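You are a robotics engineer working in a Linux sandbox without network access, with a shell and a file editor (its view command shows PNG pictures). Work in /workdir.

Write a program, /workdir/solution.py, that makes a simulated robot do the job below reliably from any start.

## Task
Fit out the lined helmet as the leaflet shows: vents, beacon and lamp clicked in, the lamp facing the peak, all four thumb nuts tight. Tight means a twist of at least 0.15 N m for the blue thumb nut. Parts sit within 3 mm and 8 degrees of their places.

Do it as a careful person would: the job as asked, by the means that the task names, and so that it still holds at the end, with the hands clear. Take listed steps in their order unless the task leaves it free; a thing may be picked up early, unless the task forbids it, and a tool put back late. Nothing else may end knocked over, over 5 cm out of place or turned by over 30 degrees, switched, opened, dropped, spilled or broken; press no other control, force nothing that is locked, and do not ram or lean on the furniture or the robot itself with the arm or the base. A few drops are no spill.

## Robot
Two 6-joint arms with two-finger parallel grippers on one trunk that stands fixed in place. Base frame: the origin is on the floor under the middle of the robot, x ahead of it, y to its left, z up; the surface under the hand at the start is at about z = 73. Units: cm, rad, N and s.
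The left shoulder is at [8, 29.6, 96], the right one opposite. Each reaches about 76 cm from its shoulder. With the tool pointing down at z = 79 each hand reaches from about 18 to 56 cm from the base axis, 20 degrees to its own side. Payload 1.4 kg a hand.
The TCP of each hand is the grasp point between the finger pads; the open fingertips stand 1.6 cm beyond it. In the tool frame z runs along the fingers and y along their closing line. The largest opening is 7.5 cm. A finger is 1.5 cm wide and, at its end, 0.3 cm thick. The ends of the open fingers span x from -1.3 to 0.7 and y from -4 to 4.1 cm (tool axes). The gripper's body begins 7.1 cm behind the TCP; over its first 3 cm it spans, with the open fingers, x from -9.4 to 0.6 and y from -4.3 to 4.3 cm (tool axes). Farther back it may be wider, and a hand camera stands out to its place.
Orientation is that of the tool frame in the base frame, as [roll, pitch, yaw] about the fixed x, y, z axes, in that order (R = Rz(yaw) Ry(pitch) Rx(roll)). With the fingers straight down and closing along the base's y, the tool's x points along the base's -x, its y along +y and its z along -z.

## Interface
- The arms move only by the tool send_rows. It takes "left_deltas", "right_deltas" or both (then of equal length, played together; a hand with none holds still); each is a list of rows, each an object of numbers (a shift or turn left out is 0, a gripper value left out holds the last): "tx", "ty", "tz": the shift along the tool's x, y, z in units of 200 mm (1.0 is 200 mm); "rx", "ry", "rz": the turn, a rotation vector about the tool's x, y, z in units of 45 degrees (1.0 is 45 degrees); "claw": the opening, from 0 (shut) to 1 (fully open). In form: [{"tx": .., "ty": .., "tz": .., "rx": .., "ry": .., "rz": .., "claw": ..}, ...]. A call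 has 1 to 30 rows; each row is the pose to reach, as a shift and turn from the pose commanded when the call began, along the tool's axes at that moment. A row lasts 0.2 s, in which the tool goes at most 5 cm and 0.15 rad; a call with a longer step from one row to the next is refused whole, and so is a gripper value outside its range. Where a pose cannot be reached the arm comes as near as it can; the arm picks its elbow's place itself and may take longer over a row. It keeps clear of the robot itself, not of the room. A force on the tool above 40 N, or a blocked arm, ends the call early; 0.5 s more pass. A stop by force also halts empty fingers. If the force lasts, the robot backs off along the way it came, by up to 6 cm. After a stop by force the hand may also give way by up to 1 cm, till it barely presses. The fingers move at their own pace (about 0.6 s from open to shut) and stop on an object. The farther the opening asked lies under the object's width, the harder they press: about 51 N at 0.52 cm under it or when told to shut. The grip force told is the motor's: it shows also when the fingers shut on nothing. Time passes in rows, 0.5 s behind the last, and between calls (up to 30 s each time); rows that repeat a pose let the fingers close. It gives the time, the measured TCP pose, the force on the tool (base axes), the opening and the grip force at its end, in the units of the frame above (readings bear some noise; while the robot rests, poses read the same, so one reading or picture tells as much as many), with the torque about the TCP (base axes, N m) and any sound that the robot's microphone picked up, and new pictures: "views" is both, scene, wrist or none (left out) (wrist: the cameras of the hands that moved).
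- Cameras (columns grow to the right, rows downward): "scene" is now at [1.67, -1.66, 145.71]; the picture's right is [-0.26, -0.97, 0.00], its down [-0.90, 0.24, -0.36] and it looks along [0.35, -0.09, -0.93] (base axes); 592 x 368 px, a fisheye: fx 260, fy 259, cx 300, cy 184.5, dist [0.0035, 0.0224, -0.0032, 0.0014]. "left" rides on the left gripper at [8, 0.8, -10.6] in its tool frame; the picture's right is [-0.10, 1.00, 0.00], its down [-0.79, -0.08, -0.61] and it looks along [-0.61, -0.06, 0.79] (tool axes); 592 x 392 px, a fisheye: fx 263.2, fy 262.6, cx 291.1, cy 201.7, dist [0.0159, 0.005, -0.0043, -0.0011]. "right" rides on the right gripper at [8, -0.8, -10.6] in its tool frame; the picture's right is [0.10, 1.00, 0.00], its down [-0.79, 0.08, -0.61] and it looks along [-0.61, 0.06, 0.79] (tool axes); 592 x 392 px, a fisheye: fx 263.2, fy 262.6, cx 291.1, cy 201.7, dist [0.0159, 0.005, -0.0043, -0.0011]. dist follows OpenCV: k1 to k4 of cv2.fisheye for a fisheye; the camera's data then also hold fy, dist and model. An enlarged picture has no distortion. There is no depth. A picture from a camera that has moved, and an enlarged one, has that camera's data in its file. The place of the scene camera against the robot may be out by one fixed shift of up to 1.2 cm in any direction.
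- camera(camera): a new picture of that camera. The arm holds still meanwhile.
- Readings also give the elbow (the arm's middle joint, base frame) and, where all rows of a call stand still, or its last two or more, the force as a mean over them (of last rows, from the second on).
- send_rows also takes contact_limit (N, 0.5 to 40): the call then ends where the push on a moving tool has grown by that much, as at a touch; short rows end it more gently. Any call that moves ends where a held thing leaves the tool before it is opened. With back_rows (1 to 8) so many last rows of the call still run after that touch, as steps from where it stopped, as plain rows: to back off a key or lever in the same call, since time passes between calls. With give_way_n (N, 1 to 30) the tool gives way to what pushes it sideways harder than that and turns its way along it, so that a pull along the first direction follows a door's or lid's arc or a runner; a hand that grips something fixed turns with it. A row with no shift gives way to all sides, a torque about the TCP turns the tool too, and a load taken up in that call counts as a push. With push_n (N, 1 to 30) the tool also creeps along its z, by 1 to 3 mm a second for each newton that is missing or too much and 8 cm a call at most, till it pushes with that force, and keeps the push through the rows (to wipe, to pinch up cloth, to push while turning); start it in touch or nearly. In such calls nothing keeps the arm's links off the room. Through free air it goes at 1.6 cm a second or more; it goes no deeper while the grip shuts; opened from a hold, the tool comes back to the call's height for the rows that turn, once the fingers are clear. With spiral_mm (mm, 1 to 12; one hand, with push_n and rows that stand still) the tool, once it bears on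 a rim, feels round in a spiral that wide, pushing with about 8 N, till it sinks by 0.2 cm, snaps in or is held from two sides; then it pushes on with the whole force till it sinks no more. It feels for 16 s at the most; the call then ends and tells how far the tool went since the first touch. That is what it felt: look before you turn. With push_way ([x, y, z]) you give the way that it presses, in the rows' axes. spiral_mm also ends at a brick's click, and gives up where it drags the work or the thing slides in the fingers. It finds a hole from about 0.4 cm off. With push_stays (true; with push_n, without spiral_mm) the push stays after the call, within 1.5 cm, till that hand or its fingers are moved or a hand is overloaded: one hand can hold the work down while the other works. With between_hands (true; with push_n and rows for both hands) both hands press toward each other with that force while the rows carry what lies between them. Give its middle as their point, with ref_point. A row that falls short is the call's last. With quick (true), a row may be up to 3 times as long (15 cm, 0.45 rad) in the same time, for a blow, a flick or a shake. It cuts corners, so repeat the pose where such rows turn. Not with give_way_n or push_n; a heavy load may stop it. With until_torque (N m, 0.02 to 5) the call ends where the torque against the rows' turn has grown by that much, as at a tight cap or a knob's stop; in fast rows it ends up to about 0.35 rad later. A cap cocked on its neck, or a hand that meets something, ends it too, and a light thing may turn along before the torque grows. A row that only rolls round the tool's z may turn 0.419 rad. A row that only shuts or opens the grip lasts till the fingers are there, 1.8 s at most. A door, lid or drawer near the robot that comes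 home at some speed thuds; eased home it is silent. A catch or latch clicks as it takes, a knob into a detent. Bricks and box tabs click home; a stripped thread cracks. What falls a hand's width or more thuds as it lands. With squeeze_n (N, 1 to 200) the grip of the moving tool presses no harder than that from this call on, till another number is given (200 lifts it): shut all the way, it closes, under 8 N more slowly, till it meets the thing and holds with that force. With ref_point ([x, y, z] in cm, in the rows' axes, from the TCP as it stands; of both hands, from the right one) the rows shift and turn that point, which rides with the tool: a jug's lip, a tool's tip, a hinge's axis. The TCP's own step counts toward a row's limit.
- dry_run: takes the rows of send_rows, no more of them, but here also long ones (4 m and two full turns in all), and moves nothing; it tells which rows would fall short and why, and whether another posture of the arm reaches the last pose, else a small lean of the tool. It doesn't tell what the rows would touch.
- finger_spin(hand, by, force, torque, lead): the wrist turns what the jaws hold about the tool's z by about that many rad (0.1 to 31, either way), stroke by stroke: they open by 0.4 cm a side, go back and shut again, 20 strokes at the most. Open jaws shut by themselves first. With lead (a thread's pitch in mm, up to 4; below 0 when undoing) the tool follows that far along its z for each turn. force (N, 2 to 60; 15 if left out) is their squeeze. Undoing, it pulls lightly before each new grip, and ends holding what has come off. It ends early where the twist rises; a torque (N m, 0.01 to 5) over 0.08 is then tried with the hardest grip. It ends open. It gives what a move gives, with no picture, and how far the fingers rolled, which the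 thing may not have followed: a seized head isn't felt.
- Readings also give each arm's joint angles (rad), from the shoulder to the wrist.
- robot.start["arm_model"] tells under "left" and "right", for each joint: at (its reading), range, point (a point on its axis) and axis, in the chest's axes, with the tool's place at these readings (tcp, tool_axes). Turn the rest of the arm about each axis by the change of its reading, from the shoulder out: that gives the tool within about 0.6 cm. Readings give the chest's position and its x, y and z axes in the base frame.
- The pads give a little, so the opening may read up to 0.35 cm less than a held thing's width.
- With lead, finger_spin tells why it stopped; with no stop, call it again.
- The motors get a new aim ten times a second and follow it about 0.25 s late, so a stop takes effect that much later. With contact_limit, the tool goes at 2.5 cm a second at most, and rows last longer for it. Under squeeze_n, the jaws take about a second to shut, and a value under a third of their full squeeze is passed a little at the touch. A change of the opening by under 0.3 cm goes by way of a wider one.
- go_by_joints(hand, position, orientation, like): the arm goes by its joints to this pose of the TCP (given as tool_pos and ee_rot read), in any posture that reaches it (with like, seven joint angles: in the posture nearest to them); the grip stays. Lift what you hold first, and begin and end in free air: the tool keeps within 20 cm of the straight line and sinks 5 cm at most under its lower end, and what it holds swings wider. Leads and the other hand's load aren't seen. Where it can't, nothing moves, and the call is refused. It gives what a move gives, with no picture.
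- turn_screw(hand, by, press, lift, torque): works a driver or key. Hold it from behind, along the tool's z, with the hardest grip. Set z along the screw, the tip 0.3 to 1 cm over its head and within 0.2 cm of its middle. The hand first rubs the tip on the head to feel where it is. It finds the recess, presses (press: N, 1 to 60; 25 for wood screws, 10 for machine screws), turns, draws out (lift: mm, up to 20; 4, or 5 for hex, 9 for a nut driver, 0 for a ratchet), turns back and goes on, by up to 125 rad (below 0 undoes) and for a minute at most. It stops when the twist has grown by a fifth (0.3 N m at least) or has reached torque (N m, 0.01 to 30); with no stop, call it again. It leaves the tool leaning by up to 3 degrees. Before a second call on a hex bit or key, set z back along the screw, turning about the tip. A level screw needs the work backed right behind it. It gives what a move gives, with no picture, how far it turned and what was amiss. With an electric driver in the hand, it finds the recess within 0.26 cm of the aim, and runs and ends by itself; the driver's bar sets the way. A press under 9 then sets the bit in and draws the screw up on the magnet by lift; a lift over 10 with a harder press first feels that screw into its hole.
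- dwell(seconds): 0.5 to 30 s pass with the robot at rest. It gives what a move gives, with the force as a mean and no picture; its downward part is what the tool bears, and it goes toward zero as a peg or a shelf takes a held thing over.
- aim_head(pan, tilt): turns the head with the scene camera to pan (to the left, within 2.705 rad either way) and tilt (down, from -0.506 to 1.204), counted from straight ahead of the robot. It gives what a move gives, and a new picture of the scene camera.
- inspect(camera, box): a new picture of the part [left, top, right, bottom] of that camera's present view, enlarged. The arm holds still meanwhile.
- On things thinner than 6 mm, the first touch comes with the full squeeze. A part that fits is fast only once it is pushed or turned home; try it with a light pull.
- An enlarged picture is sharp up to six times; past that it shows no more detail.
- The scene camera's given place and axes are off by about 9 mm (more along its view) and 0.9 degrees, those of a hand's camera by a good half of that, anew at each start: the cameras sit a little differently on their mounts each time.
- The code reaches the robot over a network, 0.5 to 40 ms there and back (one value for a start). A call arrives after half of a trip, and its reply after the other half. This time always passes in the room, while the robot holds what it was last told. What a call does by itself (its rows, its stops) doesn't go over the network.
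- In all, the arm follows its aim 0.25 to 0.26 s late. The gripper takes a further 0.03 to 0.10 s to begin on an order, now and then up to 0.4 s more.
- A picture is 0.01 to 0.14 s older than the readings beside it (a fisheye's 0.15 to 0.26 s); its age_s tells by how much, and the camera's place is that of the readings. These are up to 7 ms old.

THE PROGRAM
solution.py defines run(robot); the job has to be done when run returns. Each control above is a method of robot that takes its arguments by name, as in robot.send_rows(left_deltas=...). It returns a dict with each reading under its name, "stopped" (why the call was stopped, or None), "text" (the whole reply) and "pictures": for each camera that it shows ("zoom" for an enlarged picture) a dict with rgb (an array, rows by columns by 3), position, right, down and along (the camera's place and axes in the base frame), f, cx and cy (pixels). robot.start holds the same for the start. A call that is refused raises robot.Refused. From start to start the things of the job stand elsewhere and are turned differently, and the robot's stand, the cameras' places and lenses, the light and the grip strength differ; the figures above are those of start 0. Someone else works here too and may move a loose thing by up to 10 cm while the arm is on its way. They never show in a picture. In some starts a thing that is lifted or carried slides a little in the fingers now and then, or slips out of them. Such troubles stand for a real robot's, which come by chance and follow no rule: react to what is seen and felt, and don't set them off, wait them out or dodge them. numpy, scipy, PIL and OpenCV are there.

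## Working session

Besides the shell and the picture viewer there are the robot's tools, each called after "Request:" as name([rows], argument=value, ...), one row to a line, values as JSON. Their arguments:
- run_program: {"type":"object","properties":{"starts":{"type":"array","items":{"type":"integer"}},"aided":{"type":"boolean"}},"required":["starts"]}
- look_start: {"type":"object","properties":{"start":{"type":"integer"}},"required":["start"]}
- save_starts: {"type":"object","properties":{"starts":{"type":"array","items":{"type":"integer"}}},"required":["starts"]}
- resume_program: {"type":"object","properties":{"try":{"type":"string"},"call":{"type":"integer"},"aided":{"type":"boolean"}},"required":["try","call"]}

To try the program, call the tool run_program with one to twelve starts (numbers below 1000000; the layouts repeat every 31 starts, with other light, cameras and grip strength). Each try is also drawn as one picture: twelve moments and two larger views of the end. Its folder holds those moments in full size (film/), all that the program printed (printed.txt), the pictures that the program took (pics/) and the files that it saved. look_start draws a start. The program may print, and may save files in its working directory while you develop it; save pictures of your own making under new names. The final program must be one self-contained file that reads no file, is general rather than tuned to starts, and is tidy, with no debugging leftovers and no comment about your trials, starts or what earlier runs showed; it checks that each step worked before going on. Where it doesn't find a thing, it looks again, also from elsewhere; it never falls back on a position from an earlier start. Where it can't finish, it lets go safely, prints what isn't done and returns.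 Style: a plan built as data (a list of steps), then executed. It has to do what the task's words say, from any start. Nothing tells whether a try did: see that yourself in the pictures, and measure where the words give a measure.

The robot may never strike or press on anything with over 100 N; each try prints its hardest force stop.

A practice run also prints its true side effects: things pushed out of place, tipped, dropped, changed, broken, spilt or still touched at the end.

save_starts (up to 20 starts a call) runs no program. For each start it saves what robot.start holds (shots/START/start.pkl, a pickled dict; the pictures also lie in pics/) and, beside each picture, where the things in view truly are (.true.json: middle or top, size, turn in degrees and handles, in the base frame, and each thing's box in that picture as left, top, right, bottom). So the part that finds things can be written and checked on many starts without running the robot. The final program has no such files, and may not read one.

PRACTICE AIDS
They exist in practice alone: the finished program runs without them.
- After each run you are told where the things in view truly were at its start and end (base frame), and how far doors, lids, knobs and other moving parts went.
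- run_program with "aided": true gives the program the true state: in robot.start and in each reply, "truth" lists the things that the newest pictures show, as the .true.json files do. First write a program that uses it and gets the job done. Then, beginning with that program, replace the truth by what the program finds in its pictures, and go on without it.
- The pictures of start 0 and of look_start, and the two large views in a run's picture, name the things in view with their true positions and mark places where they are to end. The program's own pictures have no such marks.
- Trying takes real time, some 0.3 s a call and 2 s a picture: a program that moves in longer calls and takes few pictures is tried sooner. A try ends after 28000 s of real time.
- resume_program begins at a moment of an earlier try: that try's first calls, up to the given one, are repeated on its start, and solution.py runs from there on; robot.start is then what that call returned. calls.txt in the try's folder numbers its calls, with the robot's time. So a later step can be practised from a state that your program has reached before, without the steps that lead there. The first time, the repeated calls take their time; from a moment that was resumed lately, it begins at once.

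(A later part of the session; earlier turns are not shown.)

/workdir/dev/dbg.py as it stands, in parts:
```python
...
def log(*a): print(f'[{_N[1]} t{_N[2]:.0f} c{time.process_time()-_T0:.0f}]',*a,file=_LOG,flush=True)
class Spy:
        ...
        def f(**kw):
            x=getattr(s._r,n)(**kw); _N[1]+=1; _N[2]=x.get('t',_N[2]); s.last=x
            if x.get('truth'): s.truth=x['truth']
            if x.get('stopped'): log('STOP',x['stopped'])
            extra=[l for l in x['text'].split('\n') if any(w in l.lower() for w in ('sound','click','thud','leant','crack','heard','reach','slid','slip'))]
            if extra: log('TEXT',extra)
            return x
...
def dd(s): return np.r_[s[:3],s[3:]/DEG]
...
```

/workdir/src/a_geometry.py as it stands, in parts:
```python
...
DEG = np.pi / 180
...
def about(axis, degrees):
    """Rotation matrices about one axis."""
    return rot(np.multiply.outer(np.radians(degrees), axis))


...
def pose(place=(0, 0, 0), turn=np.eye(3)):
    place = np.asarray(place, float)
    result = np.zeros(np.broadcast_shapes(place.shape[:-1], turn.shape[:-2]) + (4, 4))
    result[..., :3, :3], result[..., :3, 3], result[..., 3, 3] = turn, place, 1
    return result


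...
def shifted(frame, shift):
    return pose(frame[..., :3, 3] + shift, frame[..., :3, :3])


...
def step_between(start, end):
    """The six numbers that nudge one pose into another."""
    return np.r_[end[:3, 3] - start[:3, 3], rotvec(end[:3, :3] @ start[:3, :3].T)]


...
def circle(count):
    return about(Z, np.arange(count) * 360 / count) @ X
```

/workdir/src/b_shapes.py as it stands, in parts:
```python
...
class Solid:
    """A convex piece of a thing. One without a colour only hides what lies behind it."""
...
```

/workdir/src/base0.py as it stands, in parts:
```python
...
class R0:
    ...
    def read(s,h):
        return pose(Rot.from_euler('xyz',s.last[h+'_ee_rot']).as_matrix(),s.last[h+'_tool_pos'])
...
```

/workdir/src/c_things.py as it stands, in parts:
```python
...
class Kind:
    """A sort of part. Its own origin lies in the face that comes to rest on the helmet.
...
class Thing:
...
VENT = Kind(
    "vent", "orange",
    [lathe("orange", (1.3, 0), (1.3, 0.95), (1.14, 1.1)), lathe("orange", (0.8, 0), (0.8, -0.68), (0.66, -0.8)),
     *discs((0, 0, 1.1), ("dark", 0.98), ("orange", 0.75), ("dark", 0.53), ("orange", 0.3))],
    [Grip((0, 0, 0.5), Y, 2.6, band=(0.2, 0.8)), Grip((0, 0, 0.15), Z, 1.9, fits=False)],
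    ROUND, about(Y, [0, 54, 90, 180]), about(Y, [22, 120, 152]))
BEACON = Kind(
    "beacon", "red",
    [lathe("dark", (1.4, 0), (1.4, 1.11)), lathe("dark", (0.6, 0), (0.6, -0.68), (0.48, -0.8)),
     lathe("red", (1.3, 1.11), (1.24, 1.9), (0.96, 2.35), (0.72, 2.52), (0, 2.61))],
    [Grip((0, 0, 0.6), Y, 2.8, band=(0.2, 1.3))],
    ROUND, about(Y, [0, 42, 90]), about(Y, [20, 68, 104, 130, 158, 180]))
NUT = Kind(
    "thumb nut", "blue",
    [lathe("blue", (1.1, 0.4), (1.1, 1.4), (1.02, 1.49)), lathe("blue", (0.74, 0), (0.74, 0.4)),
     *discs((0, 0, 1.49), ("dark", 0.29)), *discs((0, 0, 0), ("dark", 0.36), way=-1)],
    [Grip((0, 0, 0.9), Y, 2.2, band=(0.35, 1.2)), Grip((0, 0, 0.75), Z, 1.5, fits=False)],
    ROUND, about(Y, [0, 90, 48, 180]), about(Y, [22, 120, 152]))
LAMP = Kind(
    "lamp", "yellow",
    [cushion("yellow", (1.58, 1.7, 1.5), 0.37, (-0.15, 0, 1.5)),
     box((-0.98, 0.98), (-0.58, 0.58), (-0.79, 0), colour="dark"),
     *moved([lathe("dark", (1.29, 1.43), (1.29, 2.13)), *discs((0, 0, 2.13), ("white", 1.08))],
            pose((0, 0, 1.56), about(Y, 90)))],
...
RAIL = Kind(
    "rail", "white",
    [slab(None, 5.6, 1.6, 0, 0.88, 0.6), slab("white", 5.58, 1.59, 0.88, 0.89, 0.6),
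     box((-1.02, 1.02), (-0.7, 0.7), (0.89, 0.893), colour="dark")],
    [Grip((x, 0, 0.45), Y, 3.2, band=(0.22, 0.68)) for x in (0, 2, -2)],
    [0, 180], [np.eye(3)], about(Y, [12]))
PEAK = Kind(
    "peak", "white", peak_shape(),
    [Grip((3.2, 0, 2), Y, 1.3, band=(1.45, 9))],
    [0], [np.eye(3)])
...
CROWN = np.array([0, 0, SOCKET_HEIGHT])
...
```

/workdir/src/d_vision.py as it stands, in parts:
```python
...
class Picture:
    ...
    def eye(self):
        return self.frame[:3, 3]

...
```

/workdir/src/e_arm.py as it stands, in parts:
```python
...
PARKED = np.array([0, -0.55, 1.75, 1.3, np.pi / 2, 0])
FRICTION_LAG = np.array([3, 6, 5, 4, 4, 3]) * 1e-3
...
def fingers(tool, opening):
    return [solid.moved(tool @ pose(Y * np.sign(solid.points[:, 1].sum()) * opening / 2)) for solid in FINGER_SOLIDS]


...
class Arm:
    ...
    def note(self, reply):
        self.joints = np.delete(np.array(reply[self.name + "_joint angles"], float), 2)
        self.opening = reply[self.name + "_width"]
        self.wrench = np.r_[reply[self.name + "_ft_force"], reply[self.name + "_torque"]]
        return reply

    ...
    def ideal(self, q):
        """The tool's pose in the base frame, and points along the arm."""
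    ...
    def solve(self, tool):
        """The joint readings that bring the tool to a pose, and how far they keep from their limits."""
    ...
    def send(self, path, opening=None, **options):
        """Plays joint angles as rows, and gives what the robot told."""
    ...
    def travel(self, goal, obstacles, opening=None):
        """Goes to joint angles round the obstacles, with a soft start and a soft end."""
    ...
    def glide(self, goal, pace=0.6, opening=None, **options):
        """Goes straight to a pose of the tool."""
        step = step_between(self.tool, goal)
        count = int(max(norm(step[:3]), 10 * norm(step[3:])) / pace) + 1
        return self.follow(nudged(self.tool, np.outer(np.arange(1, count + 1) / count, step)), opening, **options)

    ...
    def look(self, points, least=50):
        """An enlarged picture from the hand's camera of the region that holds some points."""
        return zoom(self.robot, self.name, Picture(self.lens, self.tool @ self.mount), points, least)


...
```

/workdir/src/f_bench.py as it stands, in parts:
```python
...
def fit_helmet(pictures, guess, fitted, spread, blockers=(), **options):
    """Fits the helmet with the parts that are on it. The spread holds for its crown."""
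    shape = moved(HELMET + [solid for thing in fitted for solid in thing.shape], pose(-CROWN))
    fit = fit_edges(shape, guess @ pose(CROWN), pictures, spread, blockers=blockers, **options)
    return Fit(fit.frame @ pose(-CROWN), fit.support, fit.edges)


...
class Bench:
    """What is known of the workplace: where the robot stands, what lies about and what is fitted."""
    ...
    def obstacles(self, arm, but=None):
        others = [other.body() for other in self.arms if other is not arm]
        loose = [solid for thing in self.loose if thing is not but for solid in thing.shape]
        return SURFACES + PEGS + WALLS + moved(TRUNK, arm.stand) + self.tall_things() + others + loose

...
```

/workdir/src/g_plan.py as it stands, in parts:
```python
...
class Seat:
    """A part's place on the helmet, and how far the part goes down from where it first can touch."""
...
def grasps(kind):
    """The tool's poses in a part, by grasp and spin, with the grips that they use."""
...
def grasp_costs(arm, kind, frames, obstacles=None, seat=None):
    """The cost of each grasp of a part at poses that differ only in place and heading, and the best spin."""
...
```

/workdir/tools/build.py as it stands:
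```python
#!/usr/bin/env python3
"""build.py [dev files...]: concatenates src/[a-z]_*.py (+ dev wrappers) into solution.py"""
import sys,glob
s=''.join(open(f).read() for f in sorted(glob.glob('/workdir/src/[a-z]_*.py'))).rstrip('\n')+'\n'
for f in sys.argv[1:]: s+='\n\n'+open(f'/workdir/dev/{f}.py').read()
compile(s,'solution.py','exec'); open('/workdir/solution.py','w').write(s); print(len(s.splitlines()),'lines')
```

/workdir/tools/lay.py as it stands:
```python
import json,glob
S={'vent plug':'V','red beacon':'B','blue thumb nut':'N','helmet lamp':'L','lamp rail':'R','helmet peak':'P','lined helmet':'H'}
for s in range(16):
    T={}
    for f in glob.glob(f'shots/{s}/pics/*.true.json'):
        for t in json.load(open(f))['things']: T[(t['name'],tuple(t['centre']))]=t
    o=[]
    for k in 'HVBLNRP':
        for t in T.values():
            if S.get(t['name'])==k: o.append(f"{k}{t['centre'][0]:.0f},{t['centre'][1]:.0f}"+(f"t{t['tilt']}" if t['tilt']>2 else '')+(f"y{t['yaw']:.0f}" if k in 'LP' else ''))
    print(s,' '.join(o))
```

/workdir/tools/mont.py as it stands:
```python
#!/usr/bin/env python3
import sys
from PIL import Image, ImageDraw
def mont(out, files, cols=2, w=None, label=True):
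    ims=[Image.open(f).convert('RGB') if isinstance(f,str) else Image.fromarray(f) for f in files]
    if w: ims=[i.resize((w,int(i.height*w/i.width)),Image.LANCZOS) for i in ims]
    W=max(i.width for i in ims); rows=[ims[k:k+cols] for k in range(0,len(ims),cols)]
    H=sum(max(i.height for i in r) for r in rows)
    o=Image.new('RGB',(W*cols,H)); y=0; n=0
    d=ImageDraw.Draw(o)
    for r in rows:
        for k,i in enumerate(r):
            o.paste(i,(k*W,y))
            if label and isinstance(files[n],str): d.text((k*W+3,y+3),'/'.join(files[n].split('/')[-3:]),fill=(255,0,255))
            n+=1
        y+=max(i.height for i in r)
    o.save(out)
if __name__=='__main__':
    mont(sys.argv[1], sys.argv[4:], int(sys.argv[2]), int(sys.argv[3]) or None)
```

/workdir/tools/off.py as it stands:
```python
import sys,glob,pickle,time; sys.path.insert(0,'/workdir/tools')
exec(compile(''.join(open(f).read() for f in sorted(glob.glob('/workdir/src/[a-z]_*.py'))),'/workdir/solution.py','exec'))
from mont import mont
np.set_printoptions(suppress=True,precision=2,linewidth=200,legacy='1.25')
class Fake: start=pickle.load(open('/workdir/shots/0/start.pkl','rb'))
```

```bash
cd /workdir && python3 tools/lay.py && python3 tools/build.py dbg t2
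```

```text
0 H42,10 V26,42 V41,50 V45,28 V53,48 B57,18 L21,25t90y-119 N24,-33 N47,-11 N23,6 N51,-7 R43,-32t9 P48,-18y-90
1 H52,-5 V35,20 V69,7 V49,33 B49,27t42 L50,13y164 N32,-44 N38,-9 N32,-9 N34,-33 R44,-53 P60,-34y-169
2 H48,-5 V55,33 V64,-1 V64,17 V64,29t180 B34,21t90 L32,7y8 N26,-37 N32,-25 N31,-16 R38,-45 P50,-38y-178
3 H48,0 V34,27 V27,4t180 V37,21t54 B36,38 L30,22y-171 N28,-2 N27,-33 N44,-41t90 R33,-15 P52,-28y-90
4 H48,5 V46,43 V32,11 V39,41 V31,29 B41,22 L33,21y-46 N46,-34 N42,-36 N34,-6 N33,-40 R28,-14t14 P39,-20y-6
5 H48,10 V44,38 V30,30 V44,27 V27,15 B33,22 L60,45y23 N32,-26 N46,-8 N28,-21 N53,-8 R39,-38 P52,-18y-90
6 H42,-5 V39,26t54 V53,31 V32,26t15 V25,-6 B58,17 L30,34y-57 N42,-40 N30,-27 N37,-28 N24,-22t48 R44,-31 P30,-50y52
7 H48,5 V63,36 V30,17 V39,42t90 B54,46t100 L35,32y10 N32,-30 N40,-12 N29,-36 N40,-22 R52,-41 P52,-20y162
8 H42,-5 V31,24 V27,5 V45,30 V58,27 B31,14 L44,12y-171 N28,-12 N25,-47t90 N31,-51 N29,-46t90 R46,-44 P48,-33y-90
9 H52,5 V45,26t54 V36,30 V44,41 B73,38t90 L32,17y-15 N38,-7 N33,-33 N46,-33 N36,-37 R54,-35t15 P55,-21y-46
10 H42,-5 V44,33 V55,29 V28,8 V29,27 B30,34t90 L52,14y-12 N25,-46 N46,-43 N32,-46 N35,-25 R22,-13 P47,-32y157
11 V45,40 V70,19t180 V70,33t90 V49,24 B51,39 L40,24y74 N44,-18 N36,-18 N39,-12 R44,-41t11 P57,-36y-13
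12 H38,-10 V52,21 V51,-16 V21,10 V52,1 B66,14t158 L20,15y-69 N18,-42 N36,-49 N19,-53 N21,-27 R32,-39 P43,-37y-167
13 H38,10 V24,34 V22,39 V45,28 V37,30 B21,45 L53,42y-86 N17,3 N17,-28 N21,-18 N37,-32 R26,-29 P44,-10y-93
14 H58,-10 V69,20 V55,13t90 V74,-1 V50,8 B54,25 L36,-7t90y-87 N46,-39 N48,-48 N42,-24 N61,-46 R39,-44t14 P62,-38y-90
15 H38,0 V23,26 V27,40 V23,35 B36,38 L31,20y88 N24,-10 N42,-22 N37,-24 N23,-16 R32,-42t9 P43,-35y-158
1430 lines
```

Request:
run_program(starts=[15])

```text
start 15: the program ran to its end; ended at 291 s after 249 calls; force stops 0; side effects: fit rail is still touched; picture: runs/010_start15/film.png
truly, at the start (base frame, cm): lamp rail middle [31.8, -42.0, 74.3], turned -88.0 degrees; helmet peak middle [43.4, -35.0, 75.7], turned -158.0 degrees; vent plug middle [23.2, 25.8, 75.1], turned 164.0 degrees; vent plug middle [27.2, 39.8, 73.9], turned -109.0 degrees; vent plug middle [23.1, 34.8, 75.1], turned -88.0 degrees; red beacon middle [36.1, 37.6, 74.7], turned 75.0 degrees; blue thumb nut middle [24.2, -10.0, 74.9], turned -100.0 degrees; blue thumb nut middle [42.3, -21.9, 74.9], turned -114.0 degrees; blue thumb nut middle [37.0, -24.1, 74.9], turned -177.0 degrees; blue thumb nut middle [23.4, -16.2, 74.9], turned 91.0 degrees; helmet lamp middle [30.6, 20.0, 76.1], turned 88.0 degrees; lined helmet middle [37.5, 0.0, 81.9], turned -90.0 degrees; helmet kit board middle [35.0, -2.0, 74.4], turned -90.0 degrees
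truly, at the end (base frame, cm): lamp rail middle [27.2, -25.8, 76.9], turned -90.0 degrees; helmet peak middle [43.4, -35.0, 75.7], turned -158.0 degrees; vent plug middle [23.2, 25.8, 75.1], turned 164.0 degrees; vent plug middle [32.3, 3.2, 87.4], turned -149.0 degrees; vent plug middle [42.7, 3.3, 87.4], turned -82.0 degrees; red beacon middle [37.5, 9.4, 88.2], turned -149.0 degrees; blue thumb nut middle [24.2, -10.0, 74.9], turned -100.0 degrees; blue thumb nut middle [42.3, -21.9, 74.9], turned -114.0 degrees; blue thumb nut middle [37.0, -24.1, 74.9], turned -177.0 degrees; blue thumb nut middle [23.4, -16.2, 74.9], turned 91.0 degrees; helmet lamp middle [30.6, 20.0, 76.1], turned 88.0 degrees; helmet kit board middle [35.0, -2.0, 74.4], turned -90.0 degrees; lined helmet middle [37.5, 0.0, 81.9], turned -90.0 degrees; helmet leaflet middle [69.6, -31.0, 86.3], turned -104.0 degrees
[102, 249, 291.0]
```

```bash
cd /workdir && grep -v seek_helmet runs/010_start15/log.txt | cut -c1-190
```

```text
[12 t9 c2] locate vent [-14.29  25.8    2.12] tilt 0 yaw 6 sup 0.98 n117 o1
[13 t9 c2] locate vent [-14.41  34.79   2.21] tilt 0 yaw 10 sup 0.98 n112 o2
[14 t9 c2] locate vent [-10.32  39.78   1.  ] tilt 0 yaw -4 sup 0.99 n107 o3
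[15 t9 c3] locate beacon [-1.24 37.76  1.33] tilt 2 yaw 134 sup 0.86 n47 o4
[16 t9 c4] locate thumb nut [-14.05 -16.24   1.64] tilt 4 yaw 7 sup 0.86 n33 o5
[17 t9 c4] locate thumb nut [-13.26 -10.01   1.65] tilt 4 yaw -11 sup 0.86 n33 o6
[18 t9 c5] locate thumb nut [ -0.12 -24.36   1.18] tilt 1 yaw -9 sup 0.92 n43 o7
[19 t9 c5] locate thumb nut [  5.12 -22.09   1.36] tilt 1 yaw 1 sup 0.96 n43 o8
[20 t9 c6] locate lamp [-7.03 19.86  3.42] tilt 0 yaw 88 sup 0.95 n57 o9
[21 t9 c6] locate peak [  5.74 -34.87   2.92] tilt 1 yaw -158 sup 0.86 n161 o10
[22 t9 c7] locate peak [  1.96 -34.63   2.62] tilt 6 yaw -61 sup 0.11 n141 o11
[23 t9 c7] locate peak [ -4.37 -42.57   1.46] tilt 7 yaw -10 sup 0.14 n137 o12
[24 t9 c7] locate rail [ -5.77 -41.85   1.46] tilt 9 yaw -88 sup 0.90 n76 o13
[26 t20 c7]  grip (7.5,) {} 7.5
[28 t22 c7]  grip (1.6,) {} 1.58
[30 t23 c7]  grip (4.4,) {} 4.38
[56 t66 c11] calib left mount [-0.42  0.29  0.55 -0.16  0.13 -0.19] off [-1.55 -0.8   0.59 -1.86 -1.07  1.32] shift [-0.35 -0.7  -0.92] sag [ 0.45 -0.06  0.57  0.12  0.32 -0.13] tips 1.3 rms
[58 t70 c11]  grip (7.5,) {} 7.5
[60 t71 c11]  grip (1.6,) {} 1.62
[62 t72 c11]  grip (4.4,) {} 4.42
[89 t120 c15] calib right mount [ 0.07  0.1   0.39 -0.18  0.81  0.26] off [ 1.47 -0.    0.24 -2.12  1.49 -0.16] shift [ 0.57 -1.   -0.65] sag [ 0.33 -0.25  0.43  0.13 -0.25 -0.46] tips 0.8 r
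[89 t120 c15] PLAN vent [-10.32  39.78   1.  ] tilt 0 yaw -4 left w2.6 cost 0.2 pitch 5->5 seat vent [-5.2   3.2  14.36] tilt 0 yaw -45
[92 t124 c16] locate vent [-10.47  40.07   1.04] tilt 1 yaw 6 sup 0.99 n231 o30
[94 t127 c16]  refit [ 0.   -0.05  0.01  0.65  0.16  0.03] sup 0.99 n239 o31
[96 t129 c16]  refit [ 0.01 -0.12 -0.03  0.58  0.27  0.17] sup 0.97 n242 o32
[97 t130 c16]  inch [ 0.23  0.01 -0.08] got [ 0.17  0.02 -0.17]
[98 t130 c16]  refit [-0.    0.08  0.02  0.57  0.19  0.17] sup 0.97 n243 o33
[99 t132 c16]  inch [0.06 0.07 0.12] got [0.12 0.01 0.07]
[100 t132 c16]  refit [ 0.04 -0.06 -0.02  0.69  0.27  0.23] sup 0.97 n245 o34
[101 t134 c16]  grip (0,) {'squeeze': 12} 2.48
[102 t135 c16]  grip (0,) {} 2.44
[104 t138 c16]  refit [ 0.02 -0.01  0.02 -0.16  0.83  0.01] sup 0.96 n223 o35
[107 t144 c17]  refit [ 0.    0.   -0.01 -0.05 -0.04 -0.  ] sup 0.96 n223 o36
[109 t146 c17]  helmet [-0.13 -0.1  -0.09 -0.01  0.03 -0.3 ] sup 0.91 n251 o37
[109 t146 c17]  offset [ 0.01 -0.05 -1.23]
[110 t147 c17]  inch [ 0.07 -0.12  0.  ] got [ 0.07 -0.02 -0.18]
[111 t147 c17]  helmet [-0.08 -0.07 -0.01 -0.08 -0.02 -0.21] sup 0.91 n245 o38
[111 t147 c17]  offset [-0.01 -0.   -0.98]
[112 t148 c17]  inch [-0.07  0.09 -0.53] got [ 0.01  0.   -0.26]
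[113 t148 c17]  helmet [-0.06 -0.09 -0.07 -0.08 -0.01 -0.17] sup 0.89 n240 o39
[113 t148 c17]  offset [-0.01 -0.03 -0.79]
[113 t148 c17] F [-0.6   2.3   0.7  -0.03 -0.02 -0.01]
[114 t150 c17] press 0 F [ 2.8  -0.9   5.8  -0.01  0.07 -0.07] lag [  0.74  13.39  19.53 -24.     0.05   0.74]
[115 t150 c17]  helmet [-0.05 -0.1  -0.06 -0.1  -0.   -0.18] sup 0.88 n227 o40
[115 t150 c17]  offset [-0.   -0.03 -0.62]
[116 t152 c17] press 0.3 F [ 2.1  -1.2   6.6  -0.02  0.1  -0.04] lag [  0.78  20.13  21.52 -28.76   0.05   0.78]
[117 t152 c17]  helmet [-0.05 -0.11 -0.03 -0.14 -0.03 -0.21] sup 0.88 n226 o41
[117 t152 c17]  offset [-0.   -0.03 -0.59]
[118 t153 c17] press 0.6 F [ 1.1  -1.7   8.    0.    0.05 -0.02] lag [  2.82  23.    24.36 -34.47  -2.94  -0.18]
[119 t153 c17]  helmet [-0.06 -0.07 -0.05 -0.11  0.04 -0.1 ] sup 0.88 n223 o42
[119 t153 c17]  offset [-0.   -0.03 -0.49]
[120 t155 c17] press 1 F [ 0.5  -0.6   7.6  -0.01  0.03  0.02] lag [ -0.13  31.99  24.57 -38.69  -5.94  -4.13]
[121 t155 c17]  helmet [-0.08 -0.08 -0.07 -0.08  0.09 -0.18] sup 0.87 n220 o43
[121 t155 c17]  offset [-0.   -0.04 -0.44]
[122 t156 c17] press 1.5 F [ 0.2  -0.6   9.2   0.03  0.1   0.02] lag [  0.94  37.27  29.94 -47.37  -5.93  -4.06]
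[123 t156 c17]  helmet [-0.04 -0.06 -0.07 -0.02  0.04  0.01] sup 0.86 n213 o44
[123 t156 c17]  offset [-0.01 -0.05 -0.27]
[124 t157 c17] TEXT ['heard: snap']
[124 t157 c17] press 2 F [ 0.7  -0.4  11.5  -0.05  0.11 -0.03] lag [  1.01  42.87  32.88 -52.93  -6.93  -5.99]
[125 t157 c17]  helmet [-0.1  -0.15 -0.06 -0.04  0.01 -0.09] sup 0.85 n216 o45
[125 t157 c17]  offset [-0.01 -0.05 -0.04]
[126 t159 c17] press 2.5 F [-0.3  -2.2  14.1  -0.05  0.09  0.  ] lag [  0.08  53.77  35.4  -61.38  -6.92  -3.92]
[127 t159 c17]  helmet [ 0.04  0.02 -0.1  -0.05  0.02  0.11] sup 0.84 n207 o46
[127 t159 c17]  offset [-0.01 -0.04 -0.03]
[128 t160 c17] press 3 F [ 0.9  -1.6  16.4   0.    0.21 -0.04] lag [  1.14  59.98  44.51 -76.72  -6.92  -3.86]
[129 t160 c18]  helmet [-0.12 -0.14 -0.15  0.01  0.08 -0.16] sup 0.84 n214 o47
[129 t160 c18]  offset [-0.01 -0.04 -0.03]
[130 t160 c18]  refit [-0.03 -0.    0.03 -0.03 -0.21  0.  ] sup 0.96 n223 o48
[132 t163 c18]  grip (3.6,) {} 3.63
[134 t165 c18]  helmet [-0.06 -0.03  0.01 -0.07 -0.01 -0.04] sup 0.96 n374 o49
[135 t165 c18]  refit [ 0.    0.01  0.02 -0.38 -0.47 -0.26] sup 0.99 n237 o50
[135 t165 c18] PLAN vent [-14.41  34.79   2.21] tilt 0 yaw 10 left w2.6 cost 0.4 pitch -15->-15 seat vent [ 5.2   3.2  14.36] tilt 0 yaw 15
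[138 t172 c19] locate vent [-14.65  34.86   2.25] tilt 0 yaw 10 sup 0.99 n248 o51
[140 t176 c19]  refit [-0.    0.01  0.02  0.14  0.2  -0.05] sup 0.98 n266 o52
[142 t177 c19]  refit [ 0.02 -0.04 -0.02  0.06  0.16 -0.66] sup 0.97 n273 o53
[143 t179 c19]  inch [ 0.15  0.01 -0.14] got [-0.03 -0.12 -0.23]
[144 t179 c19]  refit [ 0.   -0.    0.02  0.07  0.2  -0.39] sup 0.97 n275 o54
[145 t180 c19]  inch [0.18 0.13 0.11] got [ 0.1  -0.03  0.08]
[146 t180 c20]  refit [-0.07 -0.04 -0.02 -0.06  0.28 -0.78] sup 0.97 n275 o55
[147 t182 c20]  grip (0,) {'squeeze': 12} 2.51
[148 t184 c20]  grip (0,) {} 2.45
[150 t186 c20]  refit [ 0.02 -0.01 -0.    0.11 -0.09  0.08] sup 0.97 n257 o56
[153 t192 c20]  refit [ 0.01 -0.   -0.01  0.06  0.08  0.06] sup 0.99 n257 o57
[155 t194 c20]  helmet [ 0.03  0.05  0.01 -0.06  0.03  0.02] sup 0.96 n364 o58
[155 t194 c20]  offset [ 0.13 -0.09 -1.03]
[156 t195 c20]  inch [ 0.16 -0.11  0.  ] got [-0.03 -0.06 -0.19]
[157 t195 c20]  helmet [ 0.02  0.05 -0.01 -0.06  0.04 -0.06] sup 0.96 n360 o59
[157 t195 c20]  offset [ 0.14 -0.05 -0.87]
[158 t196 c20]  inch [ 0.04 -0.02  0.23] got [0.18 0.01 0.28]
[159 t196 c20]  helmet [ 0.2   0.04  0.19 -0.07 -0.03  0.08] sup 0.96 n350 o60
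[159 t196 c20]  offset [ 0.13 -0.05 -0.94]
[160 t198 c20]  inch [ 0.15 -0.06  0.  ] got [-0.03 -0.09  0.04]
[161 t198 c20]  helmet [ 0.02  0.03 -0.01 -0.03  0.05 -0.05] sup 0.96 n355 o61
[161 t198 c20]  offset [-0.01  0.01 -1.18]
[162 t199 c20]  inch [-0.11  0.06 -0.73] got [-0.   -0.12 -0.45]
[163 t199 c20]  helmet [ 0.05  0.09 -0.01 -0.05  0.02  0.14] sup 0.97 n332 o62
[163 t199 c20]  offset [ 0.01  0.01 -0.73]
[163 t199 c20] F [-2.3   0.8   1.3   0.03 -0.03  0.03]
[164 t201 c20] press 0 F [ 3.5  -0.6   4.5   0.1   0.    0.01] lag [  1.74  12.23  13.05 -17.23   9.99   0.73]
[165 t201 c20]  helmet [-0.01  0.03 -0.05 -0.01  0.02  0.06] sup 0.97 n330 o63
[165 t201 c20]  offset [ 0.    0.01 -0.59]
[166 t202 c20] press 0.3 F [ 2.9  -0.5   4.7   0.1  -0.05  0.01] lag [  2.78  22.93   6.66 -13.55  13.99  -0.23]
[167 t202 c20]  helmet [-0.06 -0.04 -0.05 -0.01  0.01 -0.04] sup 0.97 n331 o64
[167 t202 c20]  offset [ 0.01  0.01 -0.59]
[168 t204 c20] press 0.6 F [ 3.2  -0.5   4.7   0.13  0.05  0.01] lag [ -0.18  25.75  11.08 -20.82  13.99   0.81]
[169 t204 c21]  helmet [-0.08 -0.02 -0.1   0.01  0.01 -0.09] sup 0.97 n335 o65
[169 t204 c21]  offset [ 0.01  0.01 -0.56]
[170 t205 c21] press 1 F [1.1  1.2  6.4  0.05 0.02 0.  ] lag [  2.87  29.69  13.7  -27.41  25.     5.87]
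[171 t205 c21]  helmet [-0.13 -0.06 -0.11  0.03  0.   -0.14] sup 0.97 n332 o66
[171 t205 c21]  offset [ 0.01  0.   -0.5 ]
[172 t207 c21] press 1.5 F [ 2.5   1.5   8.6   0.09 -0.03  0.  ] lag [  5.94  36.9   16.28 -33.24  25.     5.94]
[173 t207 c21]  helmet [-0.11 -0.06 -0.15  0.04 -0.   -0.14] sup 0.97 n337 o67
[173 t207 c21]  offset [ 0.01  0.   -0.41]
[174 t208 c21] press 2 F [ 2.8   1.3   8.9   0.08  0.06 -0.01] lag [ 10.01  42.42  18.39 -39.9   32.     6.01]
[175 t208 c21]  helmet [-0.08 -0.01 -0.19  0.07 -0.02 -0.09] sup 0.97 n339 o68
[175 t208 c21]  offset [ 0.01  0.   -0.29]
[176 t210 c21] TEXT ['heard: snap']
[176 t210 c21] press 2.5 F [ 0.7   2.6   8.6   0.1   0.   -0.05] lag [ 10.08  48.25  19.03 -44.4   32.     6.08]
[177 t210 c21]  helmet [-0.09  0.   -0.19  0.11 -0.01 -0.09] sup 0.97 n342 o69
[177 t210 c21]  offset [ 0.01  0.01 -0.05]
[178 t211 c21] press 3 F [ 2.8   2.4  11.5   0.19  0.08  0.02] lag [ 10.15  58.37  22.2  -53.74  35.01   6.15]
[179 t211 c21]  helmet [-0.12 -0.03 -0.15  0.07 -0.01 -0.14] sup 0.97 n341 o70
[179 t211 c21]  offset [ 0.01  0.01 -0.04]
[180 t211 c21]  refit [-0.01  0.    0.   -0.05 -0.25  0.02] sup 0.98 n258 o71
[182 t214 c21]  grip (3.6,) {} 3.65
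[184 t216 c21]  helmet [ 0.01  0.04  0.04 -0.21 -0.2   0.19] sup 0.95 n480 o72
[185 t216 c21]  refit [-0.01 -0.02  0.02 -1.79  0.31  0.61] sup 0.98 n259 o73
[185 t216 c21] PLAN beacon [-1.24 37.76  1.33] tilt 2 yaw 134 left w2.8 cost 0.2 pitch -0->-0 seat beacon [ 0.   9.4 15.1] tilt 0 yaw -90
[188 t220 c23] locate beacon [-1.55 37.9   1.67] tilt 0 yaw -117 sup 0.92 n107 o74
[190 t224 c23]  refit [ 0.03 -0.03 -0.01  0.13  0.06  0.53] sup 0.92 n122 o75
[192 t226 c23]  refit [-0.04 -0.   -0.03  0.06  0.18  0.23] sup 0.84 n127 o76
[193 t227 c23]  inch [ 0.18  0.04 -0.19] got [ 0.12  0.01 -0.21]
[194 t227 c23]  refit [ 0.04 -0.07 -0.01  0.1   0.09  1.01] sup 0.82 n127 o77
[195 t230 c23]  grip (0,) {'squeeze': 12} 2.67
[196 t231 c23]  grip (0,) {} 2.63
[198 t233 c23]  refit [ 0.01 -0.03 -0.06 -0.2   0.38  0.03] sup 0.83 n107 o78
[202 t243 c23]  refit [ 0.05  0.02 -0.11 -0.09 -0.7   0.01] sup 0.67 n111 o79
[202 t243 c24]  refit [ -0.12   0.01  -0.24   0.58 -26.5    0.64] sup 0.52 n116 o80
[204 t244 c24]  helmet [-0.06  0.05 -0.04 -0.05 -0.06  0.06] sup 0.88 n352 o81
[204 t244 c24]  offset [ 0.08 -0.07 -1.09]
[205 t246 c24]  inch [ 0.13 -0.11  0.  ] got [ 0.07 -0.16 -0.18]
[206 t246 c24]  helmet [-0.07  0.01 -0.05 -0.04 -0.1  -0.02] sup 0.88 n347 o82
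[206 t246 c24]  offset [ 0.01  0.05 -0.92]
[207 t247 c24]  inch [-0.08  0.07 -0.47] got [ 0.02 -0.06 -0.17]
[208 t247 c24]  helmet [-0.06 -0.07  0.01 -0.1  -0.14 -0.01] sup 0.88 n348 o83
[208 t247 c24]  offset [ 0.01  0.04 -0.69]
[208 t247 c24] F [ 3.3  -1.5   2.7   0.    0.07 -0.01]
[209 t249 c24] press 0 F [ 0.4  -0.4   5.3  -0.03  0.06  0.  ] lag [ -0.79  10.44  19.05 -24.51  -0.99  -0.79]
[210 t249 c24]  helmet [-0.08 -0.01 -0.07 -0.03 -0.09  0.01] sup 0.88 n347 o84
[210 t249 c24]  offset [ 0.01  0.04 -0.57]
[211 t250 c24] press 0.3 F [ 1.   -1.4   5.6  -0.05  0.06 -0.05] lag [  1.26  18.7   15.61 -23.34  -3.99  -0.74]
[212 t250 c24]  helmet [-0.04  0.04 -0.1  -0.06 -0.05  0.1 ] sup 0.88 n347 o85
[212 t250 c24]  offset [ 0.01  0.04 -0.51]
[213 t252 c24] press 0.6 F [ 1.3  -1.5   7.   -0.05  0.06 -0.01] lag [  1.3   22.08  18.02 -29.14  -8.    -0.7 ]
[214 t252 c24]  helmet [-0.02  0.08 -0.09 -0.07  0.02  0.2 ] sup 0.88 n343 o86
[214 t252 c24]  offset [ 0.01  0.05 -0.42]
[215 t253 c24] press 1 F [ 0.4  -0.8   7.9  -0.01  0.07  0.01] lag [ -3.64  32.76  18.67 -32.49 -12.    -0.64]
[216 t253 c24]  helmet [ 0.04  0.09 -0.04 -0.15 -0.05  0.24] sup 0.88 n344 o87
[216 t253 c24]  offset [ 0.01  0.04 -0.38]
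[217 t255 c24] press 1.5 F [-0.5  -0.7   8.9  -0.02  0.1   0.  ] lag [ -1.56  38.9   18.37 -34.36 -14.    -1.56]
[218 t255 c25]  helmet [ 0.04  0.07 -0.04 -0.14 -0.08  0.12] sup 0.88 n343 o88
[218 t255 c25]  offset [ 0.01  0.04 -0.1 ]
[219 t256 c25] TEXT ['heard: snap']
[219 t256 c25] press 2 F [ 0.1  -0.5  12.1   0.02  0.17 -0.01] lag [ -4.49  43.34  27.68 -49.13 -14.    -6.49]
[220 t256 c25]  helmet [ 0.05  0.09 -0.12 -0.13  0.01  0.28] sup 0.89 n343 o89
[220 t256 c25]  offset [ 0.01  0.04 -0.06]
[221 t258 c25] press 2.5 F [-1.1  -1.6  13.8   0.01  0.19  0.03] lag [ -6.41  53.1   33.59 -61.82 -19.    -6.41]
[222 t258 c25]  helmet [ 0.06  0.1  -0.11 -0.11  0.01  0.24] sup 0.88 n343 o90
[222 t258 c25]  offset [ 0.01  0.04 -0.06]
[223 t259 c25] press 3 F [-0.4  -2.5  16.9   0.15  0.37  0.02] lag [-10.33  62.15  39.12 -73.43 -24.    -8.33]
[224 t259 c25]  helmet [ 0.03  0.05 -0.12 -0.16  0.04  0.24] sup 0.89 n343 o91
[224 t259 c25]  offset [ 0.01  0.05 -0.05]
[225 t259 c25]  refit [ 0.02  0.    0.02 -0.24  1.86 -0.  ] sup 0.77 n110 o92
[227 t262 c25]  grip (3.8,) {} 3.82
[229 t264 c25]  helmet [ 0.    0.08 -0.03 -0.08 -0.09  0.18] sup 0.83 n451 o93
[230 t264 c25]  refit [-0.   -0.    0.14  1.22 -1.78  2.4 ] sup 0.75 n121 o94
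[230 t264 c25] PLAN rail [ -5.77 -41.85   1.46] tilt 9 yaw -88 right w3.2 cost 4.3 pitch -4->5 REST rail [-10.28 -25.9    1.65] tilt 0 yaw -90
[234 t275 c26] locate rail [ -5.91 -42.23   1.34] tilt 9 yaw -89 sup 0.89 n103 o95
[236 t277 c26]  refit [ 0.02  0.02 -0.02  0.03 -0.03  0.18] sup 0.87 n113 o96
[238 t279 c26]  refit [ 0.01  0.17 -0.01 -0.03 -0.04  0.21] sup 0.84 n112 o97
[239 t280 c26]  inch [ 0.06  0.1  -0.12] got [ 0.09  0.16 -0.12]
[240 t280 c26]  refit [-0.01  0.02  0.01  0.06 -0.18  0.07] sup 0.85 n112 o98
[241 t282 c26]  grip (0,) {'squeeze': 12} 3.16
[242 t284 c26]  grip (0,) {} 3.11
[244 t286 c26]  refit [-0.16  0.01 -0.12 -0.03 -0.75  0.23] sup 0.81 n100 o99
[247 t290 c26]  refit [ 0.02  0.   -0.06  0.01  0.17 -0.07] sup 0.84 n103 o100
[249 t291 c26]  helmet [0. 0. 0. 0. 0. 0.] sup 0.00 n0 o101
[249 t291 c26] TROUBLE the helmet is not made out from the hand
```

```bash
cd /workdir && R=runs/010_start15; python3 tools/mont.py tmp/m.jpg 5 300 $R/o0{30,34,35,38,45,50,65,74,78,79,83,89,94,95,99}.jpg && ls $R $R/pics | head -20
```

```text
runs/010_start15:
calls.txt
film
film.png
log.txt
o000.jpg
o001.jpg
o002.jpg
o003.jpg
o004.jpg
o005.jpg
o006.jpg
o007.jpg
o008.jpg
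o009.jpg
o010.jpg
o011.jpg
o012.jpg
o013.jpg
o014.jpg
```

View /workdir/tmp/m.jpg

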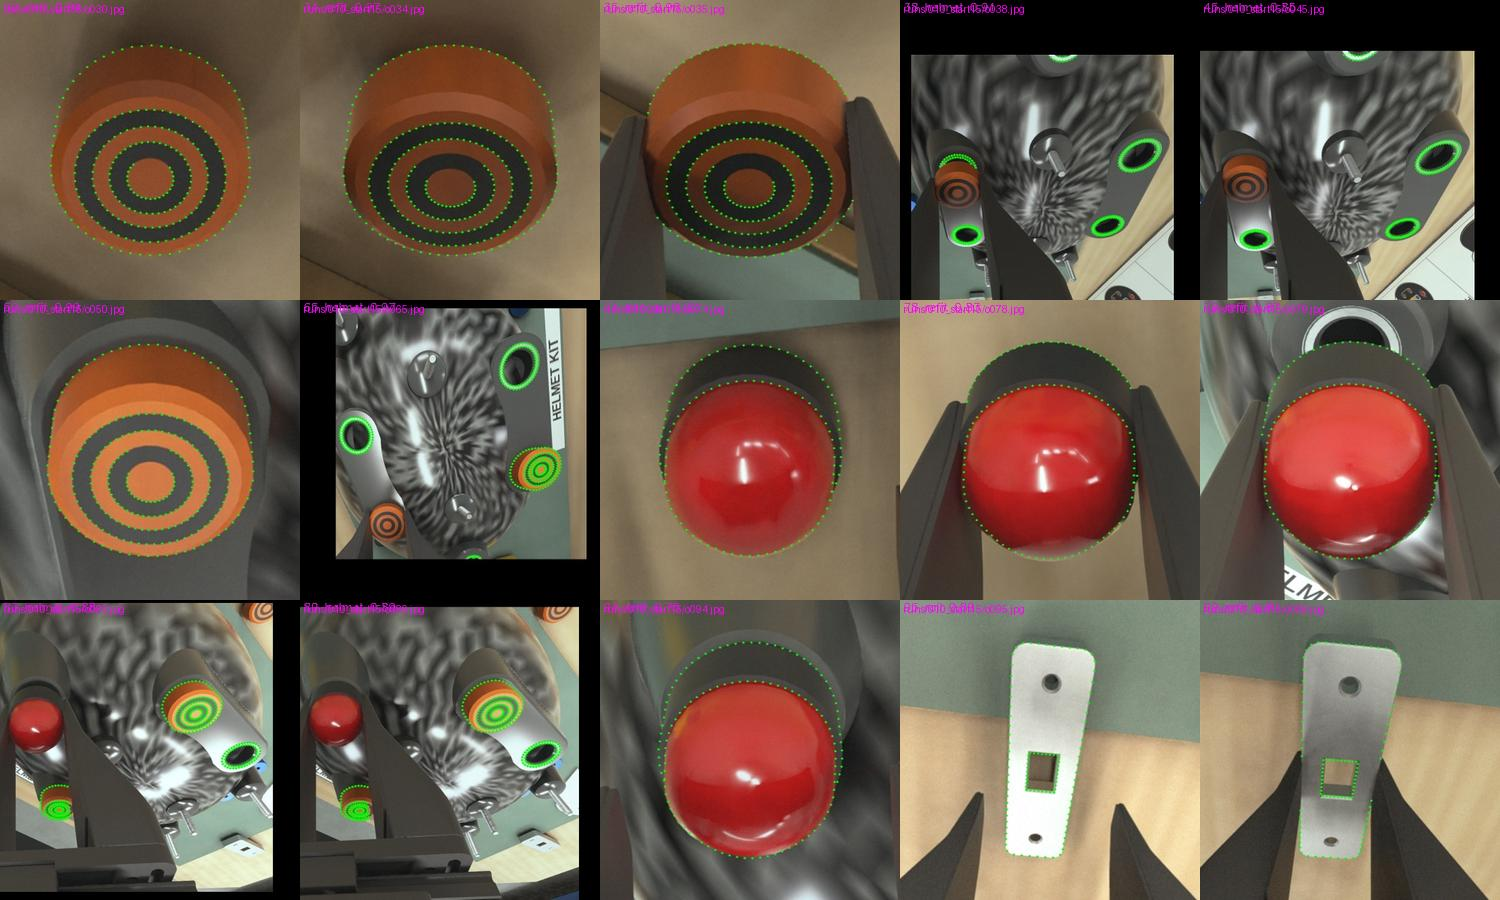

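```bash
cd /workdir
cat > tmp/g.py <<'E'
exec(open('/workdir/tools/off.py').read())
out,arms,lf,load,start=pickle.load(open('runs/010_start15/state.pkl','rb'))
b=Bench(Fake); b.leaflet=Solid(None,lf)
for a,d in zip(b.arms,arms): a.__dict__.update(d); a.joints=PARKED
Q=about(Z,-90)
b.fitted=[Thing(VENT,pose((-5.2,3.2,14.2))),Thing(VENT,pose((5.2,3.2,14.2))),Thing(BEACON,pose((0,9.4,14.2)))]
s=Seat(pose((0,0,14.7),Q),1.9); a=b.arms[1]
tools,grips=grasps(RAIL)
c,sp=grasp_costs(a,RAIL,s.frame[None],b.obstacles(a),s)
T=pose((-5.77,-41.85,1.46),about(Z,-88)@about(Y,9))@pose(-RAIL.middle)
c2,sp2=grasp_costs(a,RAIL,T[None],b.obstacles(a))
for g in range(len(grips)):
    if np.isfinite(c[0,g]) or np.isfinite(c2[0,g]):
        t=tools[g,0]
        if grips[g].centre[0]==0 and t[1,1]>0: print(grips[g].centre[0],round(np.arctan2(-t[2,0],-t[2,2])/DEG),c[0,g].round(1),c2[0,g].round(1),end=' | ')
# stiffness
A=[];B=[]
for side,aim,q,w in out:
    a=b.arms[0 if side<0 else 1]; T=a.ideal(q)[0]; Ts=a.ideal(q+1e-5*np.eye(6))[0]
    J=np.array([step_between(T,t) for t in Ts])/1e-5; J[:,:3]/=100
    A.append(aim-q);B.append(-J@w)
A=np.array(A);B=np.array(B);print()
for j in range(6): print(j,np.polyfit(A[:,j],B[:,j],1),np.corrcoef(A[:,j],B[:,j])[0,1].round(2))
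E
python3 tmp/g.py
```

```text
0 0 inf 0.0 | 0 -5 inf 0.0 | 0 -10 inf 0.1 | 0 -15 inf 0.1 | 0 -20 inf 0.1 | 0 -25 inf 0.0 | 0 -30 inf 0.1 | 0 -35 inf 0.1 | 0 -40 inf 0.6 | 0 55 inf 0.4 | 0 50 3.3 0.3 | 0 45 2.3 0.2 | 0 40 1.6 0.1 | 0 35 1.0 0.1 | 0 30 0.5 0.1 | 0 25 0.2 0.0 | 0 20 0.1 0.0 | 0 15 0.0 0.0 | 0 10 0.2 0.0 | 0 5 0.9 0.0 | 
0 [114.88   0.07] 0.83
1 [72.35  0.83] 0.95
2 [63.79  1.05] 0.81
3 [10.79  0.65] 0.69
4 [13.3  -0.07] 0.92
5 [-6.99 -0.01] -0.32
```

```bash
cd /workdir
head -3 runs/010_start15/calls.txt | cut -c1-200; sed -n '88,92p;124,125p' runs/010_start15/calls.txt | cut -c1-200; tail -1 runs/010_start15/calls.txt | cut -c1-200
```

```text
1 0.8 s go_by_joints
2 1.5 s go_by_joints
3 4.2 s send_rows
88 114.9 s inspect
89 119.5 s send_rows
90 123.0 s send_rows
91 124.0 s dwell
92 124.0 s inspect
124 157.4 s send_rows
125 157.5 s inspect
249 291.0 s inspect
```

```bash
cd /workdir && cat >> dev/dbg.py <<'E'
_KINDS={k.name:k for k in (VENT,BEACON,NUT,LAMP,RAIL,PEAK)}
def save(obj,name=None):
    class P(pickle.Pickler):
        def persistent_id(s,o):
            if isinstance(o,Kind): return o.name
            if isinstance(o,Spy): return 'robot'
            if isinstance(o,type) and globals().get(o.__name__) is o and o.__module__==Kind.__module__: return 'class '+o.__name__
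    with open(name or f'ck{_N[1]}.pkl','wb') as f: P(f).dump((obj,_N))
    log('CHECKPOINT')
def restore(path,robot):
    class U(pickle.Unpickler):
        def persistent_load(s,n): return robot if n=='robot' else globals()[n[6:]] if n.startswith('class ') else _KINDS[n]
    obj,n=U(open(path,'rb')).load(); _N[:]=n; return obj
E
cat > dev/t3.py <<'E'
def run(robot):
    robot=Spy(robot)
    out,arms,lf,load,start=pickle.load(open('/workdir/runs/010_start15/state.pkl','rb'))
    now=robot.start; robot.start=start
    b=Bench(robot); b.leaflet=Solid(None,lf)
    for a,d in zip(b.arms,arms): a.__dict__.update(d); a.note(now); a.aim=PARKED
    rnd=np.random.default_rng(0); res=[]
    for a in b.arms:
        T0=pose((-4,-3*a.side,20),about(Z,15*a.side)@about(Y,170))
        a.travel(a.solve(T0)[0],b.obstacles(a),7.5)
        for name,hold,n,amp in (('glide',0,0,0),('h1n16',1,16,3),('h2n12',2,12,2.2),('h1n26',1,26,4)):
            E=[];L=[]
            for k in range(6):
                T=shifted(T0,rnd.uniform(-.3,.3,3)); q=a.solve(T)[0]
                if hold: a.send([q+FRICTION_LAG*amp*(1-.8*i/n)*(-1)**i for i in range(n) for _ in range(hold)]+[q,q])
                else: a.glide(T)
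                p=a.look(CROWN+2*Y+9.5*circle(12)); f=fit_helmet([p],np.eye(4),[],[2]*3+[.1]*3,fingers(a.tool,7.5))
                true=inv(f.frame)@a.tool; E.append(np.r_[dd(step_between(T,true)),step_between(a.tool,true)[:3]]); L.append((q-a.joints)*1e3); res.append((a.side,name,q,a.joints,true))
            E=np.array(E);L=np.array(L); log(a.name,name,'err mean',E.mean(0),'sd',E.std(0),'\n     lag mean',L.mean(0),'sd',L.std(0))
    pickle.dump(res,open('res.pkl','wb'))
E
python3 tools/build.py dbg t3
```

```text
1437 lines
```

Request:
resume_program(try="010_start15", call=89)

```text
start 15: the program crashed; ended at 232 s after 50 calls; force stops 0; side effects: none; picture: runs/011_start15/film.png
truly, at the start (base frame, cm): lamp rail middle [31.8, -42.0, 74.3], turned -88.0 degrees; helmet peak middle [43.4, -35.0, 75.7], turned -158.0 degrees; vent plug middle [23.2, 25.8, 75.1], turned 164.0 degrees; vent plug middle [27.2, 39.8, 73.9], turned -109.0 degrees; vent plug middle [23.1, 34.8, 75.1], turned -88.0 degrees; red beacon middle [36.1, 37.6, 74.7], turned 75.0 degrees; blue thumb nut middle [24.2, -10.0, 74.9], turned -100.0 degrees; blue thumb nut middle [42.3, -21.9, 74.9], turned -114.0 degrees; blue thumb nut middle [37.0, -24.1, 74.9], turned -177.0 degrees; blue thumb nut middle [23.4, -16.2, 74.9], turned 91.0 degrees; helmet lamp middle [30.6, 20.0, 76.1], turned 88.0 degrees; lined helmet middle [37.5, 0.0, 81.9], turned -90.0 degrees; helmet kit board middle [35.0, -2.0, 74.4], turned -90.0 degrees
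truly, at the end (base frame, cm): lamp rail middle [31.8, -42.0, 74.3], turned -88.0 degrees; helmet peak middle [43.4, -35.0, 75.7], turned -158.0 degrees; vent plug middle [23.2, 25.8, 75.1], turned 164.0 degrees; vent plug middle [27.2, 39.8, 73.9], turned -109.0 degrees; vent plug middle [23.1, 34.8, 75.1], turned -88.0 degrees; vent plug middle [51.5, -4.1, 73.9], turned -172.0 degrees; red beacon middle [36.1, 37.6, 74.7], turned 75.0 degrees; blue thumb nut middle [24.2, -10.0, 74.9], turned -100.0 degrees; blue thumb nut middle [42.3, -21.9, 74.9], turned -114.0 degrees; blue thumb nut middle [37.0, -24.1, 74.9], turned -177.0 degrees; blue thumb nut middle [23.4, -16.2, 74.9], turned 91.0 degrees; helmet lamp middle [30.6, 20.0, 76.1], turned 88.0 degrees; lined helmet middle [37.5, 0.0, 81.9], turned -90.0 degrees; helmet kit board middle [35.0, -2.0, 74.4], turned -90.0 degrees; helmet leaflet middle [69.6, -31.0, 86.3], turned -104.0 degrees
Traceback (most recent call last):
  File "solution.py", line 1427, in run
    a.travel(a.solve(T0)[0],b.obstacles(a),7.5)
    ~~~~~~~~^^^^^^^^^^^^^^^^^^^^^^^^^^^^^^^^^^^
  File "solution.py", line 740, in travel
    self.send(np.stack([np.interp(gone, marks, angles) for angles in way.T], 1), opening)
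    ~~~~~~~~~^^^^^^^^^^^^^^^^^^^^^^^^^^^^^^^^^^^^^^^^^^^^^^^^^^^^^^^^^^^^^^^^^^^^^^^^^^^^
  File "solution.py", line 722, in send
    raise Trouble(f"the {self.name} arm was stopped: {reply['stopped'] or 'out of reach'}")
<run_path>.Trouble: the right arm was stopped: out of reach
```

```bash
cd /workdir && cat runs/011_start15/log.txt | cut -c1-400
```

```text
[13 t131 c1] left glide err mean [-0.07 -0.1  -0.05  0.07  0.1  -0.02 -0.04 -0.04  0.  ] sd [0.06 0.07 0.08 0.11 0.13 0.1  0.05 0.06 0.02] 
     lag mean [-1.18 -2.99  2.31 -1.35  0.29 -1.11] sd [1.5  2.22 3.08 2.41 0.53 0.73]
[25 t156 c1] left h1n16 err mean [-0.   -0.08  0.04 -0.08 -0.03 -0.   -0.02 -0.02  0.02] sd [0.04 0.03 0.07 0.06 0.07 0.04 0.03 0.05 0.03] 
     lag mean [-0.37 -0.82  1.78  0.21  1.03  0.03] sd [1.76 2.51 1.22 1.29 1.46 0.72]
[37 t192 c2] left h2n12 err mean [-0.02 -0.04  0.06 -0.03  0.   -0.09 -0.05 -0.04  0.03] sd [0.06 0.06 0.05 0.11 0.11 0.14 0.03 0.03 0.03] 
     lag mean [ 0.9  -0.23  1.2  -0.27  1.38  2.13] sd [1.11 1.35 1.81 2.38 1.06 2.86]
[49 t229 c2] left h1n26 err mean [-0.03 -0.05  0.01 -0.02  0.01 -0.04 -0.04 -0.04  0.02] sd [0.02 0.05 0.06 0.11 0.09 0.09 0.03 0.02 0.02] 
     lag mean [ 0.13 -0.46  0.09  0.59  0.81  1.  ] sd [1.06 1.22 2.55 2.35 1.17 0.95]
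[50 t232 c2] TEXT ['right hand out of reach, approached as far as the arm can: row 10 (row 10: the arm would meet the other arm; short by 1.4 cm and 0.017 rad)']
```

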